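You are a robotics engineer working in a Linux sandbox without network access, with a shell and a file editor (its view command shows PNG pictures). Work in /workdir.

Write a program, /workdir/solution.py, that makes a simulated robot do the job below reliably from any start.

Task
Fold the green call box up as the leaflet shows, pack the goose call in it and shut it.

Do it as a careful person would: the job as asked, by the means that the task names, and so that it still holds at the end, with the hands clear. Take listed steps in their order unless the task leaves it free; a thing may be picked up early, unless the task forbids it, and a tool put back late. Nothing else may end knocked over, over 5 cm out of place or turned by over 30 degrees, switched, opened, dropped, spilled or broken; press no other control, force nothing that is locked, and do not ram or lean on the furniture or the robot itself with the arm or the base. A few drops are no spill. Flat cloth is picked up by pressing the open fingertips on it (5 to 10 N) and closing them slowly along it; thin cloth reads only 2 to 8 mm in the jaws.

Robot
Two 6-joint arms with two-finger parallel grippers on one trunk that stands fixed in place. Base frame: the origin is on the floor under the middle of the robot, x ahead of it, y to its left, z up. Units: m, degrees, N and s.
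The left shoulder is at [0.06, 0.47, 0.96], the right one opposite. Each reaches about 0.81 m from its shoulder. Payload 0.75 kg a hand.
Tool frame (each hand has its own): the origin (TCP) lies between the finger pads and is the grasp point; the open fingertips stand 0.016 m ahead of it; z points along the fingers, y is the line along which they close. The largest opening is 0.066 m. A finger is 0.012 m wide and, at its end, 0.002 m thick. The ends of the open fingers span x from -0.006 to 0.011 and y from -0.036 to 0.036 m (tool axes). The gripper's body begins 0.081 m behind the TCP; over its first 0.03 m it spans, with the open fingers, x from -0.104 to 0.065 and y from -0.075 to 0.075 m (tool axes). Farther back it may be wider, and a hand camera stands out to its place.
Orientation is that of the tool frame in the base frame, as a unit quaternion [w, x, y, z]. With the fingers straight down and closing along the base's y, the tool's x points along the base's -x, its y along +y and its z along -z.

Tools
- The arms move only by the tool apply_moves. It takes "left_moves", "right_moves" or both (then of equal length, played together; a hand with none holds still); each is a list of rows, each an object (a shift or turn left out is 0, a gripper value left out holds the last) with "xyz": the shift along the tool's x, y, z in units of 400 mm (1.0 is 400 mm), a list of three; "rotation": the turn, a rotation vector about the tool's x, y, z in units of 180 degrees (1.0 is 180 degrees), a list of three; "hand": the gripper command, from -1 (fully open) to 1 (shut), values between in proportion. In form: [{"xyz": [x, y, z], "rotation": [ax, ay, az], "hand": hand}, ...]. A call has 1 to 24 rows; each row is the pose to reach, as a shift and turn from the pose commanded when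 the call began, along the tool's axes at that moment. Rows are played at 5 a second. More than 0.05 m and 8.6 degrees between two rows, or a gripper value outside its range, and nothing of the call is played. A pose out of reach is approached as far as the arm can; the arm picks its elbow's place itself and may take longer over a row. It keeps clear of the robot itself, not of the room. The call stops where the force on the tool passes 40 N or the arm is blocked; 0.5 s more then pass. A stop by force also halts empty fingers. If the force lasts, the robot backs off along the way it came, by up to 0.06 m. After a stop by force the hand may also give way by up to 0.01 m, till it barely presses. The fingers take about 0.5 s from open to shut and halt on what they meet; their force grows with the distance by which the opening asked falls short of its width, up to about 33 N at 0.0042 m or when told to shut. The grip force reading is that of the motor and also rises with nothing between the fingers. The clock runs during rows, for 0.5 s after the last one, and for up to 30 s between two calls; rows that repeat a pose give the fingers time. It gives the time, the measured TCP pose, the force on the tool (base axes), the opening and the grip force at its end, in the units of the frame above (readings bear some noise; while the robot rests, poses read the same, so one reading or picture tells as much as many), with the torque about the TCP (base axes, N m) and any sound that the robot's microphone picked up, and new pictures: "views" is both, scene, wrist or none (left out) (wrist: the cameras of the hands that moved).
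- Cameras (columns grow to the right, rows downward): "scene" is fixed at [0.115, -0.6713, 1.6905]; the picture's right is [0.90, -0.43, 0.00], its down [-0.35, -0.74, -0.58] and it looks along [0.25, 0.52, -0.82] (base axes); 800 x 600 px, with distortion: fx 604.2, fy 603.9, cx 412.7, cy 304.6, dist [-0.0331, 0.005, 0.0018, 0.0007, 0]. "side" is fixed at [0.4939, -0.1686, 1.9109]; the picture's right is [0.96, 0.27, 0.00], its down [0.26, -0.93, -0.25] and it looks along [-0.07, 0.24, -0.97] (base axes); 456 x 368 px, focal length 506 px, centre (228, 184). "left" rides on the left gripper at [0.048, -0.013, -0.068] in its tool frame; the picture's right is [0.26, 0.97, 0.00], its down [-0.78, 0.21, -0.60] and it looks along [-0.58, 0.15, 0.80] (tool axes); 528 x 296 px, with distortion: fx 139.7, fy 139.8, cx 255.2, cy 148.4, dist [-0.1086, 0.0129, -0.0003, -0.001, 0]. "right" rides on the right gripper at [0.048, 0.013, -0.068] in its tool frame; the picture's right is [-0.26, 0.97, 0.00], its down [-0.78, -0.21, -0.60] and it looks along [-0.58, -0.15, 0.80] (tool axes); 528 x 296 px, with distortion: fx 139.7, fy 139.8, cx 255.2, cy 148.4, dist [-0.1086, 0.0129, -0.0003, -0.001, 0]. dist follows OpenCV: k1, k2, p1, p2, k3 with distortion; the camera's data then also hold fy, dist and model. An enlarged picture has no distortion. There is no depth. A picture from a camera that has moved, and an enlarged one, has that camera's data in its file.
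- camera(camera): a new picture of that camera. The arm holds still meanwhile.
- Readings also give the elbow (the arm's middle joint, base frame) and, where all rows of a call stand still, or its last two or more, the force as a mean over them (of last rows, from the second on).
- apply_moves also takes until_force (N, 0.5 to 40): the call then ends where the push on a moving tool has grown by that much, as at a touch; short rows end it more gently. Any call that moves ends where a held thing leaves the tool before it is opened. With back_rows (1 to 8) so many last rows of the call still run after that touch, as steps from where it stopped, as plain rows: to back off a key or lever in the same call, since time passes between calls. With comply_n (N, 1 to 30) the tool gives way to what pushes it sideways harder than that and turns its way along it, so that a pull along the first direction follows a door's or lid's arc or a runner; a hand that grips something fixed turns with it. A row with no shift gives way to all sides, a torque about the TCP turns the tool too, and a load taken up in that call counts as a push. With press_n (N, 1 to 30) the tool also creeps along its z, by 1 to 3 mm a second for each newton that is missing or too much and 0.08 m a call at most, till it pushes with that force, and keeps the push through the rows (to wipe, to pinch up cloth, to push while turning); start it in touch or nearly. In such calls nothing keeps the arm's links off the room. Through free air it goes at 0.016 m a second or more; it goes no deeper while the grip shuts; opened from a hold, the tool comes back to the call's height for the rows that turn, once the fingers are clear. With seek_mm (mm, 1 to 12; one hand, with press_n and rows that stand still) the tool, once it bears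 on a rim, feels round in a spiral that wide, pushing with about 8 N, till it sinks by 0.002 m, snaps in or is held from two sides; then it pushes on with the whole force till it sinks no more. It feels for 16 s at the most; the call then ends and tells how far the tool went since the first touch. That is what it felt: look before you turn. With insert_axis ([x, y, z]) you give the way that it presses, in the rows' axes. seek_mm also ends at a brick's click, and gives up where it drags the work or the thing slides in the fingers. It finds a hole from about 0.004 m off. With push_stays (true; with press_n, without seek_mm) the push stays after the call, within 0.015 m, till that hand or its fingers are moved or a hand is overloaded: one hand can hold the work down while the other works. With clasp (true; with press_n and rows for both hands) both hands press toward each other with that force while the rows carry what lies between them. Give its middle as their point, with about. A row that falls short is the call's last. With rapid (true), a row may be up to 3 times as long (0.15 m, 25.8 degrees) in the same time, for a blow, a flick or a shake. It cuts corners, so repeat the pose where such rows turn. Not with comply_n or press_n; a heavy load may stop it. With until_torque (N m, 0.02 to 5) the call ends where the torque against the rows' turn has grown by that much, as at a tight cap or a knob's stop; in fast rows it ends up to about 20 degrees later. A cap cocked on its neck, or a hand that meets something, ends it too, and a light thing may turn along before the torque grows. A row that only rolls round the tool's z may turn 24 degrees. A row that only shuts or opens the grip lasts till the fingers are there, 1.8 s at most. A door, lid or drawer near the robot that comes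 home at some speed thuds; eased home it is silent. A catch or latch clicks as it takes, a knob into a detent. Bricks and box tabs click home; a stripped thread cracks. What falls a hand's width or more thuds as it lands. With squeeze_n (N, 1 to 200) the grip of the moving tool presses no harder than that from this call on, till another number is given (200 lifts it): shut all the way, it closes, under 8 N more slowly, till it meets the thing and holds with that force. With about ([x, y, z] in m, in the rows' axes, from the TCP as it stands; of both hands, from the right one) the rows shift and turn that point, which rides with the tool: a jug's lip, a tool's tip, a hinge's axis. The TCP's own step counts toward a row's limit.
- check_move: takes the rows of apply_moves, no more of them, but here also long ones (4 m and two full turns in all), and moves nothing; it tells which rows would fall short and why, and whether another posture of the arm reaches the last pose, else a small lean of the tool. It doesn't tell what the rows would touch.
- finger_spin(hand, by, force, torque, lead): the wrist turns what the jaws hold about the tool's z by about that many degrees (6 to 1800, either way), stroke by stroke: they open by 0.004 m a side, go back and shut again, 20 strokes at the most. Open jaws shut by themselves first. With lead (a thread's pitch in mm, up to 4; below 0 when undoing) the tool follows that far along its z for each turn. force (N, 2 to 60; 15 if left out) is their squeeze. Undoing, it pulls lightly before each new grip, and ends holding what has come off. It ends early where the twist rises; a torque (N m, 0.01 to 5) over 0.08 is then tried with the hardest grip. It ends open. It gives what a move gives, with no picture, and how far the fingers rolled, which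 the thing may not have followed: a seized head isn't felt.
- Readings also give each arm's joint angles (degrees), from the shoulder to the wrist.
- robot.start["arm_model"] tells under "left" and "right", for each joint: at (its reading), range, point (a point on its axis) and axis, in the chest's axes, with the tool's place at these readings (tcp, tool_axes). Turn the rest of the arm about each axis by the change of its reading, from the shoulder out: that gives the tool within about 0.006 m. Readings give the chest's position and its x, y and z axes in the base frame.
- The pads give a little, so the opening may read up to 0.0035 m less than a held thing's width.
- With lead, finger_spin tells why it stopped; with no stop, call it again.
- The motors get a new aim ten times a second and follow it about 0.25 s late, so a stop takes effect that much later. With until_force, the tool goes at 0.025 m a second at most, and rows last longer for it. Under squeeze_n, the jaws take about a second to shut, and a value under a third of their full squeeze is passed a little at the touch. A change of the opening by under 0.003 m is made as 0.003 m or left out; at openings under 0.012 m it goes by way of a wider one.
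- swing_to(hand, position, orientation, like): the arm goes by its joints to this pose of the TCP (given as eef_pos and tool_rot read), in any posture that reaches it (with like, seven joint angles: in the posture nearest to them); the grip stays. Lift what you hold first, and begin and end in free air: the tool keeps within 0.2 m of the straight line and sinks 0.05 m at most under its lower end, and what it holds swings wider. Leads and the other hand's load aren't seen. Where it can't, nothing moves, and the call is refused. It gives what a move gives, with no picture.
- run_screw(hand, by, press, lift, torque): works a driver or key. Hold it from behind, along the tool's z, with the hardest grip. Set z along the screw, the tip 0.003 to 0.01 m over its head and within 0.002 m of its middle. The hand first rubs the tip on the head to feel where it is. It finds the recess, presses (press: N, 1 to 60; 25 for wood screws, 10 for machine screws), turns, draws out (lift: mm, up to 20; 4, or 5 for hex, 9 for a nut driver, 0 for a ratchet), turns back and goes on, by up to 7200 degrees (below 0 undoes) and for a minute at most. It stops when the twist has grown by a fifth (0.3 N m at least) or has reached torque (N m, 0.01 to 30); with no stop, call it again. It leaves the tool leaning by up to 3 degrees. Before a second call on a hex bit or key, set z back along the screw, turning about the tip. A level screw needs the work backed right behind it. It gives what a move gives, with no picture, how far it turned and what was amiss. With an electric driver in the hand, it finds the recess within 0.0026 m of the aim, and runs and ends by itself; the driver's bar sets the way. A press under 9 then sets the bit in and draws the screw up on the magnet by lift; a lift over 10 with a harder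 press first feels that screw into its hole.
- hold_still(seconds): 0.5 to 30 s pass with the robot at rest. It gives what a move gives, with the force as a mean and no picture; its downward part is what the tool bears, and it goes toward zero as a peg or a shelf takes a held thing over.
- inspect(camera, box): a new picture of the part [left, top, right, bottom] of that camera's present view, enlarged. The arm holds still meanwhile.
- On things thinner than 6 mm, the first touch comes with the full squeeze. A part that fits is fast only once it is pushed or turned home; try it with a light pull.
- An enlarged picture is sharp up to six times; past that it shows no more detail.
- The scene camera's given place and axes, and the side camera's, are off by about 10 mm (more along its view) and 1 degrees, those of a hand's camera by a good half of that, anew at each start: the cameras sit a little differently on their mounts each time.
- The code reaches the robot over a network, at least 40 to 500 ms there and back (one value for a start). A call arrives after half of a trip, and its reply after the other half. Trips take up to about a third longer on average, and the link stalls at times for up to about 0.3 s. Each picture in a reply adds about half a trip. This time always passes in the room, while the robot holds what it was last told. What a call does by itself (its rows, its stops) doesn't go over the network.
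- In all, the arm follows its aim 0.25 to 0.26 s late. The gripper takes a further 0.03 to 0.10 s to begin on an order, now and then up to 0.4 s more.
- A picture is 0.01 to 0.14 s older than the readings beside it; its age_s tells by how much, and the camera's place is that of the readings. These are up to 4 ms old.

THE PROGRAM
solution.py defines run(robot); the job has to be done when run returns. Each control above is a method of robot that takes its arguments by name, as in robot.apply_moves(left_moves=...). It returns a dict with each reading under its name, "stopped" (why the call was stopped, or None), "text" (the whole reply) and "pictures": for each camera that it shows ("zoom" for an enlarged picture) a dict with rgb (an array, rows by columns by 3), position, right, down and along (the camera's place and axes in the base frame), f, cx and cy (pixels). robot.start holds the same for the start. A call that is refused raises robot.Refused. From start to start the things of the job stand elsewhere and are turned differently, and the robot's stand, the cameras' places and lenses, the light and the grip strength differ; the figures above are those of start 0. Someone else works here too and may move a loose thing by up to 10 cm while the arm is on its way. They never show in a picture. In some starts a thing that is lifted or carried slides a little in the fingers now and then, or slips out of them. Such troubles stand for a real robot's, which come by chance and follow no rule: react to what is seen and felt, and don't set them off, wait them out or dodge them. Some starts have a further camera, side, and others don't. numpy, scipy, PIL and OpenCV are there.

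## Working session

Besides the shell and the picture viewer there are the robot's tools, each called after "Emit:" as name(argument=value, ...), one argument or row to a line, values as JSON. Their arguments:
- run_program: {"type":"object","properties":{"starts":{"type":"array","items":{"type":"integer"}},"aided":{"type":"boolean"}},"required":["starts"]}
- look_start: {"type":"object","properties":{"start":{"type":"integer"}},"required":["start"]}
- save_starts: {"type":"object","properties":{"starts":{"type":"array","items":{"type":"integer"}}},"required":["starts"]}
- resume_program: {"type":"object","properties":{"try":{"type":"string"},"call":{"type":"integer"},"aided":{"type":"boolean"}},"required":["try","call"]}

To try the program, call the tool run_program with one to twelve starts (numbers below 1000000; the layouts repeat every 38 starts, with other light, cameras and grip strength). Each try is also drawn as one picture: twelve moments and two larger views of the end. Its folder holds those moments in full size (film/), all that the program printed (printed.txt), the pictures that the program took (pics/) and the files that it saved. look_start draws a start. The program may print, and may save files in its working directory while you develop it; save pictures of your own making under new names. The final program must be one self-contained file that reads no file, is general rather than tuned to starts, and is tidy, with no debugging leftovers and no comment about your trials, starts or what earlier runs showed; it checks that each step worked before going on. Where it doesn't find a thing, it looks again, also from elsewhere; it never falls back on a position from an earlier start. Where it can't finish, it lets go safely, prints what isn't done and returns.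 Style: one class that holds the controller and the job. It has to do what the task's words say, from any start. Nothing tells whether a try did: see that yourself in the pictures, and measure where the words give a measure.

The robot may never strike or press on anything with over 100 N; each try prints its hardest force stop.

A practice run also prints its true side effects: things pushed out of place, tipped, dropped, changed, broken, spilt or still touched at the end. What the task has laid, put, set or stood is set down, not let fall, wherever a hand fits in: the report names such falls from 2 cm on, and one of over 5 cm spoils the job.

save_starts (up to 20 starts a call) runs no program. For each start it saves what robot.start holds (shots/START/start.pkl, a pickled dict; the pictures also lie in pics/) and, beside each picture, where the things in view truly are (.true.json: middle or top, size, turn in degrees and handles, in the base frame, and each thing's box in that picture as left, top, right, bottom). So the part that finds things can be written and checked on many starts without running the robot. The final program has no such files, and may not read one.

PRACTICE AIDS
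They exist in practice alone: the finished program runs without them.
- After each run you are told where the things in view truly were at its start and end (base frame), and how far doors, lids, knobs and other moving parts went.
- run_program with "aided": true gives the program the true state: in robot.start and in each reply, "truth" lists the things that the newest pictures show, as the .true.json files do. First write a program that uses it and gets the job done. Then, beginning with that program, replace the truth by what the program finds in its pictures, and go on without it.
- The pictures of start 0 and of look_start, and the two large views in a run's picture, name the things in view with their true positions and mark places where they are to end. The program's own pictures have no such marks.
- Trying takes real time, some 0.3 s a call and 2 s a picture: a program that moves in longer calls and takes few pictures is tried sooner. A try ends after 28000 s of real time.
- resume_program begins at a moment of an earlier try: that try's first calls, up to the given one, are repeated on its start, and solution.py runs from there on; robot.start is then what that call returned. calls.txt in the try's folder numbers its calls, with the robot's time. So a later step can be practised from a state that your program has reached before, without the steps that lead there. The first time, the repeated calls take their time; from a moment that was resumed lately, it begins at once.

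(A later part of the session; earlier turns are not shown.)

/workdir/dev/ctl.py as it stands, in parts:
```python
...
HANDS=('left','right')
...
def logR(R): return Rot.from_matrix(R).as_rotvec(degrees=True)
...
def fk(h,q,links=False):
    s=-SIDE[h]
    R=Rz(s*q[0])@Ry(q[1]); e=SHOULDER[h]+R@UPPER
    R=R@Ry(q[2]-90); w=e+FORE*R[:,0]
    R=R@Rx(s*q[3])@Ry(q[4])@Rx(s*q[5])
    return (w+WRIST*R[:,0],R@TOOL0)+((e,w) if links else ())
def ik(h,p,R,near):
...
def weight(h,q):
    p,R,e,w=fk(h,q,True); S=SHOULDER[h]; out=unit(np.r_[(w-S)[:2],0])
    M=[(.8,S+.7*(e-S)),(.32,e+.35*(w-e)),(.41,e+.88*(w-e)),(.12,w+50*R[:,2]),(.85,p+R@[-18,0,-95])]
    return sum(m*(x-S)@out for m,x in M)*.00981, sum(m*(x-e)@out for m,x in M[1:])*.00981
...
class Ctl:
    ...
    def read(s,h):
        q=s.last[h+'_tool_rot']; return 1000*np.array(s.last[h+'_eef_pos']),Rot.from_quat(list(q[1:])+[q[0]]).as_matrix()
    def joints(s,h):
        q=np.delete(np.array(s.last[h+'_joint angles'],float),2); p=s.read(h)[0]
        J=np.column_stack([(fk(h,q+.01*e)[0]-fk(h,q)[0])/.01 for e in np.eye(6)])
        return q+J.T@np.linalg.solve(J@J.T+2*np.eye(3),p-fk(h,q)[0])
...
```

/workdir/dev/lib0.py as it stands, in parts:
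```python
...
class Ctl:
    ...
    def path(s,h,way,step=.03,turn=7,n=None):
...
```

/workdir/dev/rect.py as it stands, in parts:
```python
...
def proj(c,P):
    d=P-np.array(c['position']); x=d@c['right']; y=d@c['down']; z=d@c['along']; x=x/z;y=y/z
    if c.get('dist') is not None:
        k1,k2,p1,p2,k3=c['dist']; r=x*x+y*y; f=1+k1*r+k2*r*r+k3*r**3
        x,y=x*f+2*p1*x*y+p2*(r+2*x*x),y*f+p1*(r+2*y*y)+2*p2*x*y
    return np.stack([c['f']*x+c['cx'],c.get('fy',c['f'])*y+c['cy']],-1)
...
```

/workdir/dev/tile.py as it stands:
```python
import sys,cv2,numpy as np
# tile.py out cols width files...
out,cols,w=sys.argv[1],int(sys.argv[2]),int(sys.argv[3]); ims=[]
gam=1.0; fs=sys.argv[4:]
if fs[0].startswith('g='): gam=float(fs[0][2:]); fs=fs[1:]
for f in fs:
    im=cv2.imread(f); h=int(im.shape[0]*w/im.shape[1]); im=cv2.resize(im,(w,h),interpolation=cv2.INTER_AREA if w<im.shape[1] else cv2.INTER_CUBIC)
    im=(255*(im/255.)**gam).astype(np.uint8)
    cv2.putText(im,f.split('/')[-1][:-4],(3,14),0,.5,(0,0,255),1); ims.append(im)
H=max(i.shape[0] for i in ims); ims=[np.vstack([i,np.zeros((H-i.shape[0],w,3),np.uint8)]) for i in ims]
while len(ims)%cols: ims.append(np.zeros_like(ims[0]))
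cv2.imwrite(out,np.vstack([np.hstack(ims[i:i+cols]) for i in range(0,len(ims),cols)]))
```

```bash
cd /workdir && cat > dev/sil.py <<'E'
import sys; sys.path.insert(0,'dev')
from rect import *
ims=[]
for s in (8,4):
  row=[]
  for c,(p,R),q in pickle.load(open(f'runs/012_start{s}/sil.pkl','rb')):
    a=R[:,1] if abs(R[2,1])<.5 else R[:,0]; k=2.
    A,Z=np.meshgrid(np.arange(-140,140,1/k),np.arange(40,-290,-1/k))
    P=(p+A[...,None]*a+Z[...,None]*R[:,2])/1000
    uv=proj(c,P).astype(np.float32); im=cv2.remap(c['rgb'],uv[...,0],uv[...,1],cv2.INTER_LINEAR); im=(255*(im/255.)**.55).astype(np.uint8)
    for t in range(-100,101,50): cv2.line(im,(int((t+140)*k),0),(int((t+140)*k),im.shape[0]),(255,0,0),1)
    for t in range(0,-251,-50): cv2.line(im,(0,int((40-t)*k)),(im.shape[1],int((40-t)*k)),(255,0,0),1)
    row.append(im); print(np.round(q))
  ims.append(np.hstack(row))
cv2.imwrite('out/t.png',np.vstack(ims)[...,::-1])
E
python dev/sil.py
```

```text
[  45.   22.  113.  125.   60. -145.]
[  45.   23.  112.  126.   60. -145.]
[ 45.  23. 113. 125.  60. -55.]
[  45.   23.  112.  126.   60. -145.]
[  45.   23.  112.  125.   60. -145.]
[ 45.  23. 113. 126.  60. -55.]
```

View /workdir/out/t.png

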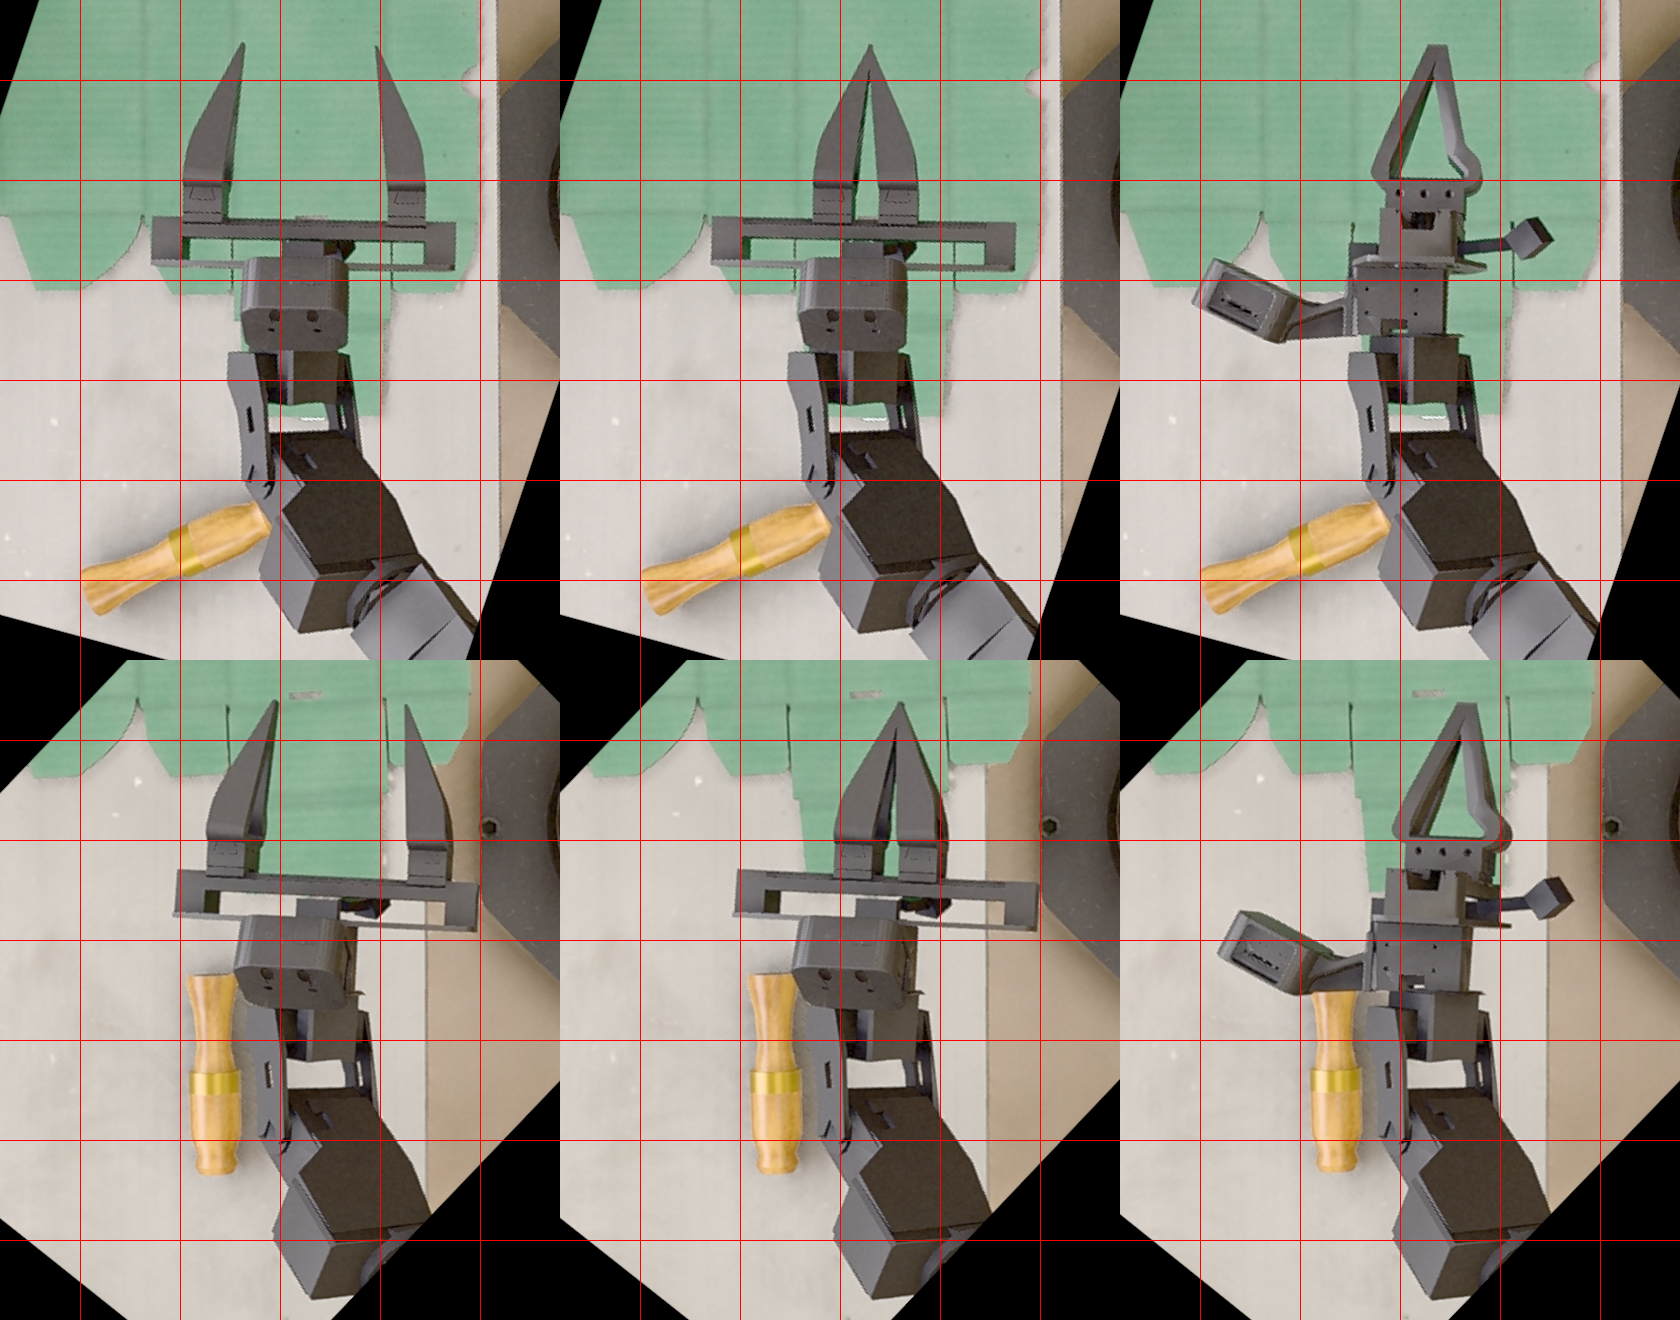

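```bash
cd /workdir && cat > dev/stiff.py <<'E'
import sys,pickle,glob; sys.path.insert(0,'dev')
exec(open('dev/ctl.py').read())
def jac(h,q):
    p,R=fk(h,q); J=np.zeros((6,6))
    for j,e in enumerate(np.eye(6)):
        p1,R1=fk(h,q+.01*e); J[:,j]=np.r_[(p1-p)/1000,np.radians(logR(R1@R.T))]/np.radians(.01)
    return J
for h in HANDS:
    E=[];T=[];G=[]
    for f in sorted(glob.glob('runs/0*_start8/log.pkl')):
        for l in pickle.load(open(f,'rb')):
            r=l[3]
            if l[1]!='apply_moves' or r['stopped'] or 'out of reach' in r['text']: continue
            c=Ctl.__new__(Ctl); c.last=r; q=c.joints(h); qc=ik(h,*l[4][h],q)
            if qc is None or np.abs(qc-q).max()>8: continue
            E.append(qc-q); T.append(jac(h,q).T@np.r_[r[h+'_wrist_force'],r[h+'_torque']]); G.append(np.r_[0,weight(h,q),0,0,0])
    E,T,G=map(np.array,(E,T,G)); print(h,len(E))
    for j in range(6):
        A=np.c_[np.radians(E[:,j]),G[:,j],np.ones(len(E))]; x=np.linalg.lstsq(A,T[:,j],rcond=None)[0]
        print(j,np.round(x,3),'res %.3f'%np.std(A@x-T[:,j]),'range',np.round([E[:,j].min(),E[:,j].max(),T[:,j].min(),T[:,j].max()],2))
E
python dev/stiff.py
```

```text
left 124
0 [-19.169   0.     -0.215] res 0.573 range [-0.31  1.43 -1.61  1.05]
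1 [-131.52     0.27    -2.808] res 1.674 range [ -1.89   2.7  -10.29   4.06]
2 [-240.185   -1.595    3.312] res 0.940 range [-1.3   0.51 -3.56  4.5 ]
3 [ 5.418  0.    -0.16 ] res 0.445 range [-0.79  1.01 -1.    0.74]
4 [-1.25345e+02  0.00000e+00 -7.10000e-02] res 1.151 range [-1.02  0.68 -2.47  3.66]
5 [2.11 0.   0.02] res 0.077 range [-0.96  1.41 -0.14  0.19]
right 124
0 [-3.9936e+01  0.0000e+00  1.8000e-02] res 0.345 range [-0.11  1.15 -1.55  0.71]
1 [-202.54    -1.907   13.919] res 1.261 range [-2.37  0.43 -7.72  3.83]
2 [-360.648   -2.287    6.218] res 0.676 range [-0.87  0.37 -6.21  4.27]
3 [-12.481   0.      0.159] res 0.121 range [-0.89  0.43 -0.19  0.5 ]
4 [-1.82874e+02  0.00000e+00  5.10000e-02] res 0.699 range [-0.35  0.24 -3.5   3.07]
5 [1.563 0.    0.014] res 0.032 range [-0.62  0.74 -0.1   0.09]
```

```bash
cd /workdir && cat >> dev/stiff.py <<'E'
print('----')
for h in HANDS:
    S=[]
    for f in sorted(glob.glob('runs/0*_start8/log.pkl')):
        for l in pickle.load(open(f,'rb')):
            r=l[3]
            if l[1]!='apply_moves' or r['stopped'] or 'out of reach' in r['text']: continue
            c=Ctl.__new__(Ctl); c.last=r; q=c.joints(h); qc=ik(h,*l[4][h],q)
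            if qc is None or np.abs(qc-q).max()>8: continue
            S.append((q,qc-q,np.r_[r[h+'_wrist_force'],r[h+'_torque']],jac(h,q),np.r_[0,weight(h,q),0,0,0]))
    # force as a linear map of joint errors
    for name,inv in (('pos',lambda J:np.linalg.pinv(J[:3].T)),('full',lambda J:np.linalg.inv(J.T)[:3]),('damp',lambda J:(np.linalg.solve(J@J.T+.003*np.eye(6),J))[:3])):
        A=np.vstack([np.c_[inv(J)*np.radians(e),(inv(J)*g)[:,1:3]] for q,e,w,J,g in S]); b=np.concatenate([s[2][:3] for s in S])
        x=np.linalg.lstsq(A,b,rcond=None)[0]; print(h,name,np.round(x,2),'res %.2f of %.2f'%(np.std(A@x-b),np.std(b)))
    for q,e,w,J,g in [s for s in S if np.linalg.norm(s[2][:3])>15][::5][:8]: print(np.round(e,2),np.round(w,1),np.round(J[:3].T@w[:3],2))
E
python dev/stiff.py | sed -n '/----/,$p'
```

```text
----
left pos [-4.3700e+01 -1.2752e+02 -2.5192e+02 -2.3113e+02 -3.7912e+02  0.0000e+00
 -1.5000e-01 -6.0000e-01] res 2.92 of 6.71
left full [ -58.47 -149.05 -142.37   -0.79  -59.48  -11.52   -0.2    -0.26] res 3.38 of 6.71
left damp [-6.0430e+01 -1.5830e+02 -1.5754e+02 -4.0000e-02 -7.1650e+01 -1.5170e+01
 -2.2000e-01 -2.9000e-01] res 3.37 of 6.71
[ 0.74 -0.1  -0.79  0.45 -0.2  -0.31] [-8.8  7.8 11.4  0.3  0.1 -0.1] [-0.6  -2.13  2.72 -0.47  1.56  0.  ]
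[ 0.82  0.11 -0.71  0.68 -0.76 -0.68] [-13.3   9.7  15.5   0.3   0.2   0.1] [-0.38 -2.77  3.98 -0.73  2.23  0.  ]
[ 0.85  1.3  -0.79  0.16 -0.89 -0.83] [-12.3  15.2  24.8  -0.2   0.3  -0.3] [-0.26 -8.31  1.13 -0.22  2.51  0.  ]
right pos [ -25.69 -235.63 -289.99   -9.5  -189.03   -0.     -0.49   -0.69] res 1.64 of 6.56
right full [ -68.88 -153.06 -133.51  124.92  196.61  -10.77   -0.5    -0.59] res 1.60 of 6.56
right damp [ -59.59 -179.05 -165.57   82.46  197.43   -3.28   -0.51   -0.61] res 1.54 of 6.56
[ 0.16 -2.37  0.37  0.04 -0.21 -0.08] [ 8.  13.  -7.1  0.2 -0.1 -0. ] [-0.21  1.27 -2.86  0.09 -2.66  0.  ]
```

```bash
cd /workdir && cat runs/011_start8/out.txt | cut -c1-150; python - <<'E'
import sys,pickle,glob; sys.path.insert(0,'dev')
exec(open('dev/stiff.py').read().split('for h in HANDS:\n    E=')[0])
for f in ['runs/011_start8/log.pkl','runs/008_start8/log.pkl']:
  for l in pickle.load(open(f,'rb'))[:26]:
    r=l[3]; h='left'
    if l[1]!='apply_moves': continue
    c=Ctl.__new__(Ctl); c.last=r; q=c.joints(h); qc=ik(h,*l[4][h],q); w=np.r_[r[h+'_wrist_force'],r[h+'_torque']]
    print(l[0],np.round(q),np.round(qc-q,2),np.round(jac(h,q).T@w,2),bool(r['stopped']))
E
```

```text
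free #119 l err [1.1 1.0 0.3] F [10 -3 -5] gap 0.0 Li=0.4 Lo=52.5 Lt=0.4 Rbe=0.2 | 353 42 742 -1
120 #120 l err [1.6 3.1 -0.3] F [-7 6 5] gap 0.0 Li=0.9 Lo=115.7 Lt=0.4 Rbe=0.2 | 353 42 742 -1
15s #122 l err [3.3 1.5 -0.2] F [-4 3 4] gap 0.0 Li=0.9 Lo=117.5 Lt=0.4 Rbe=0.2 | 354 42 742 -1
rel #123 l err [0.1 -0.2 0.6] F [9 -4 -7] gap 0.0 Li=0.8 Lo=65.0 Lt=0.5 Rbe=0.2 Rw=0.2 | 354 42 742 0
5s #124 l err [-1.3 0.3 0.7] F [7 -2 -6] gap 0.0 Li=0.8 Lo=65.0 Lt=0.5 Rbe=0.2 Rw=0.2 | 354 42 742 0
150 #125 l err [2.4 3.5 2.8] F [-11 10 14] gap 0.0 Li=0.8 Lo=141.2 Lt=0.2 Rbe=0.2 Rw=0.2 | 355 39 741 0
rel #126 l err [-0.1 0.7 -0.4] F [10 -4 -6] gap 0.0 Li=0.7 Lo=71.3 Lt=0.2 Rbe=0.2 Rw=0.2 | 355 39 742 0
165 #127 l err [6.6 -0.5 13.1] F [-12 15 25] gap 0.0 Lbe=0.3 Lfe=0.3 Li=0.7 Lo=142.3 Lt=-0.3 Lid=0.2 Rbe=0.3 Rw=0.2 Ro=0.2 | 361 29 741 2
172 #128 l err [8.5 -2.5 18.9] F [-16 18 31] gap 0.0 Lbe=0.8 Lfe=0.3 Li=0.7 Lo=142.5 Lt=-0.3 Lid=0.2 Rbe=0.3 Rw=0.3 | 363 26 741 2
STOP 129 stopped in row 2 (left hand): the force on the tool passed its limit at 40 N (the readings are from after the stop); the commanded pose is no
178 #129 l err [0.0 0.0 0.0] F [-1 2 3] gap 0.0 Lbe=0.8 Lfe=0.3 Li=0.7 Lo=141.1 Lt=-0.3 Rbe=0.3 Rw=0.3 | 364 24 741 2
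184 #130 l err [12.8 -9.5 28.5] F [-11 13 27] gap 0.0 Lbe=1.0 Lfe=0.3 Li=0.6 Lo=142.2 Lt=-0.2 Rbe=0.7 Rw=0.5 Ro=0.4 | 368 16 741 3
rel #132 l err [2.3 -2.4 6.4] F [9 -4 -6] gap 0.0 Lbe=1.0 Lfe=0.3 Li=0.4 Lo=82.6 Rbe=0.7 Rw=0.5 Ro=0.3 | 367 15 742 3
10s #133 l err [0.9 -2.0 6.7] F [6 -3 -5] gap 0.0 Lbe=1.0 Lfe=0.3 Li=0.4 Lo=82.6 Rbe=0.7 Rw=0.5 Ro=0.3 | 367 15 742 3
119 [ 11.  10. 129.  60.  49. -32.] [ 0.09 -1.39  0.31  0.79 -0.47 -0.42] [-0.84  0.84 -2.64  0.56 -1.47 -0.05] False
120 [ 34.  28. 117.  77.  33. -31.] [ 0.66 -0.14 -1.02  0.29 -0.39  0.7 ] [ 0.68 -0.72  2.5  -0.7   1.28 -0.14] False
123 [ 16.  14. 128.  65.  44. -33.] [-0.09 -1.26 -0.03 -0.35  0.29 -0.07] [-0.85  1.29 -2.29  0.68 -1.85  0.12] False
125 [ 36.  31. 114.  80.  32. -32.] [ 0.73  0.35 -1.16  0.56 -0.41 -0.19] [ 0.75 -3.64  2.46 -0.4   2.06  0.07] False
126 [ 16.  14. 128.  64.  45. -33.] [-0.01 -1.51  0.31  0.56 -0.07 -0.57] [-1.15  0.7  -3.16  0.74 -2.02  0.  ] False
127 [ 37.  32. 113.  83.  32. -33.] [ 0.85  1.3  -0.79  0.16 -0.89 -0.83] [ 0.04 -8.18  1.25 -0.29  2.95 -0.02] False
128 [ 37.  33. 112.  84.  32. -34.] [ 0.85  1.93 -0.67  0.17 -1.02 -0.96] [  0.36 -10.29   1.41  -0.33   3.66  -0.03] False
129 [ 37.  33. 112.  84.  32. -35.] [ 1.    2.75 -0.8   0.76 -1.32 -1.74] [-0.31 -0.97  0.17 -0.01  0.01  0.04] True
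130 [ 38.  34. 111.  87.  31. -37.] [ 0.43  2.7  -0.08 -0.62 -0.73 -0.52] [  0.09 -10.12  -0.55   0.36   3.04   0.19] False
132 [ 17.  13. 128.  64.  45. -33.] [-0.31 -0.59  0.47  0.07  0.01 -0.57] [-1.27  1.19 -2.42  0.64 -2.03  0.11] False
1 [ 28.  24. 118.  19.  33.  15.] [ 0.39  0.98  0.09  0.19 -0.1   0.3 ] [ 0.24 -1.87 -1.84  0.16 -0.3  -0.05] False
3 [ 29.  26. 118.  19.  31.  16.] [ 0.1   1.09  0.04  0.9   0.05 -0.75] [-0.21 -2.17 -2.26  0.01 -0.51 -0.1 ] False
4 [ 29.  26. 117.  18.  32.  16.] [ 0.28  1.06 -0.74  0.49  0.13 -0.26] [ 0.12  0.71  3.68 -0.14  1.61  0.09] False
5 [ 30.  26. 117.  18.  31.  17.] [ 0.14  1.01 -0.87  0.35  0.06 -0.03] [-0.17  0.39  3.43 -0.23  1.94  0.04] False
6 [ 30.  27. 117.  18.  31.  17.] [ 0.16  1.02 -1.04  0.43  0.68 -0.2 ] [ 0.36  0.91  3.77 -0.08  1.65  0.09] False
8 [ 30.  26. 116.  18.  32.  17.] [ 0.05 -0.37 -0.92  0.12  0.65  0.37] [ 0.36  3.15  1.87 -0.21  0.04 -0.07] False
9 [ 30.  25. 116.  18.  33.  18.] [ 0.08 -0.27 -0.89  0.48  0.41 -0.49] [ 0.13  3.52  2.23 -0.06  0.12  0.09] False
10 [ 30.  24. 116.  17.  34.  19.] [ 0.21 -0.15 -0.83  0.68  0.32 -0.31] [ 0.23  2.82  1.24  0.01 -0.21  0.06] False
12 [ 26.  18. 119.  17.  38.  15.] [-0.28 -0.6   0.33  0.13  0.38 -0.38] [-0.23  0.44 -3.19  0.39 -2.18  0.15] False
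13 [ 20.  24. 123.  51.  32. -21.] [ 0.46  0.69  0.28  0.25 -0.48  0.26] [-0.1  -1.2  -0.37  0.01  0.38 -0.05] False
15 [ 20.  26. 123.  53.  31. -24.] [ 0.12  0.9   0.19  0.65 -0.3  -0.37] [-0.05 -1.87 -1.32  0.16  0.21 -0.08] False
16 [ 21.  26. 123.  54.  30. -24.] [ 0.39  0.88 -0.8  -0.35 -0.01  0.99] [ 0.68 -0.55  2.69 -0.48  1.66 -0.1 ] False
17 [ 22.  26. 123.  54.  30. -23.] [ 0.36  0.99 -0.92 -0.79 -0.01  1.41] [ 0.39  0.18  3.04 -0.38  1.52  0.08] False
18 [ 22.  26. 122.  54.  30. -23.] [ 0.51  0.96 -0.88 -0.76 -0.11  1.34] [ 0.29  0.17  3.17 -0.37  1.53  0.12] False
20 [ 22.  25. 122.  52.  31. -21.] [ 0.3  -0.46 -0.68 -0.4   0.36  0.94] [-0.49  3.17  1.57 -0.33 -0.65  0.07] False
21 [ 22.  24. 122.  51.  31. -20.] [ 0.4  -0.26 -0.11 -0.31  0.17  0.58] [-0.53  1.97 -1.03  0.14 -1.35  0.06] False
22 [ 22.  23. 122.  50.  32. -18.] [ 0.46 -0.47 -0.56 -0.03 -0.01  0.71] [-0.09  3.46  2.53 -0.48 -0.23  0.06] False
24 [ 17.  17. 125.  45.  36. -17.] [ 0.12 -0.24  0.13 -0.63  0.41  0.68] [-0.43  0.65 -2.62  0.47 -1.71  0.06] False
```

```bash
cd /workdir && cat > dev/deck.py <<'E'
import sys; sys.path.insert(0,'dev')
from rect import *
from scipy.ndimage import map_coordinates
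xs=np.arange(.08,.26,.004); zs=np.arange(.74,.98,.004); S=np.zeros((len(zs),len(xs))); ys=np.arange(-.45,.45,.02)
for s in range(38):
    d=pickle.load(open(f'shots/{s}/start.pkl','rb'))
    for n in('scene','side'):
        c=d['pictures'][n]; g=cv2.GaussianBlur(c['rgb'].mean(2).astype(np.float32),(0,0),1.5)
        Z,X,Y=np.meshgrid(zs,xs,ys,indexing='ij')
        f=lambda dx:map_coordinates(g,proj(c,np.stack([X+dx,Y,Z],-1)).transpose(3,0,1,2)[::-1],order=1,cval=np.nan)
        S+=np.nansum(np.clip(f(.012)-f(-.012),-50,100),2)
for i in range(0,len(zs),4): print('%.3f'%zs[i],'%.3f'%xs[S[i].argmax()],int(S[i].max()/1000))
E
python dev/deck.py; python dev/tile.py out/t.png 3 620 g=0.55 shots/{15,26,32,37,23,27}/pics/000_scene.png
```

```text
0.740 0.180 120
0.756 0.180 127
0.772 0.180 130
0.788 0.180 128
0.804 0.180 129
0.820 0.180 126
0.836 0.180 122
0.852 0.176 117
0.868 0.176 109
0.884 0.172 104
0.900 0.172 97
0.916 0.172 91
0.932 0.172 86
0.948 0.168 77
0.964 0.180 71
```

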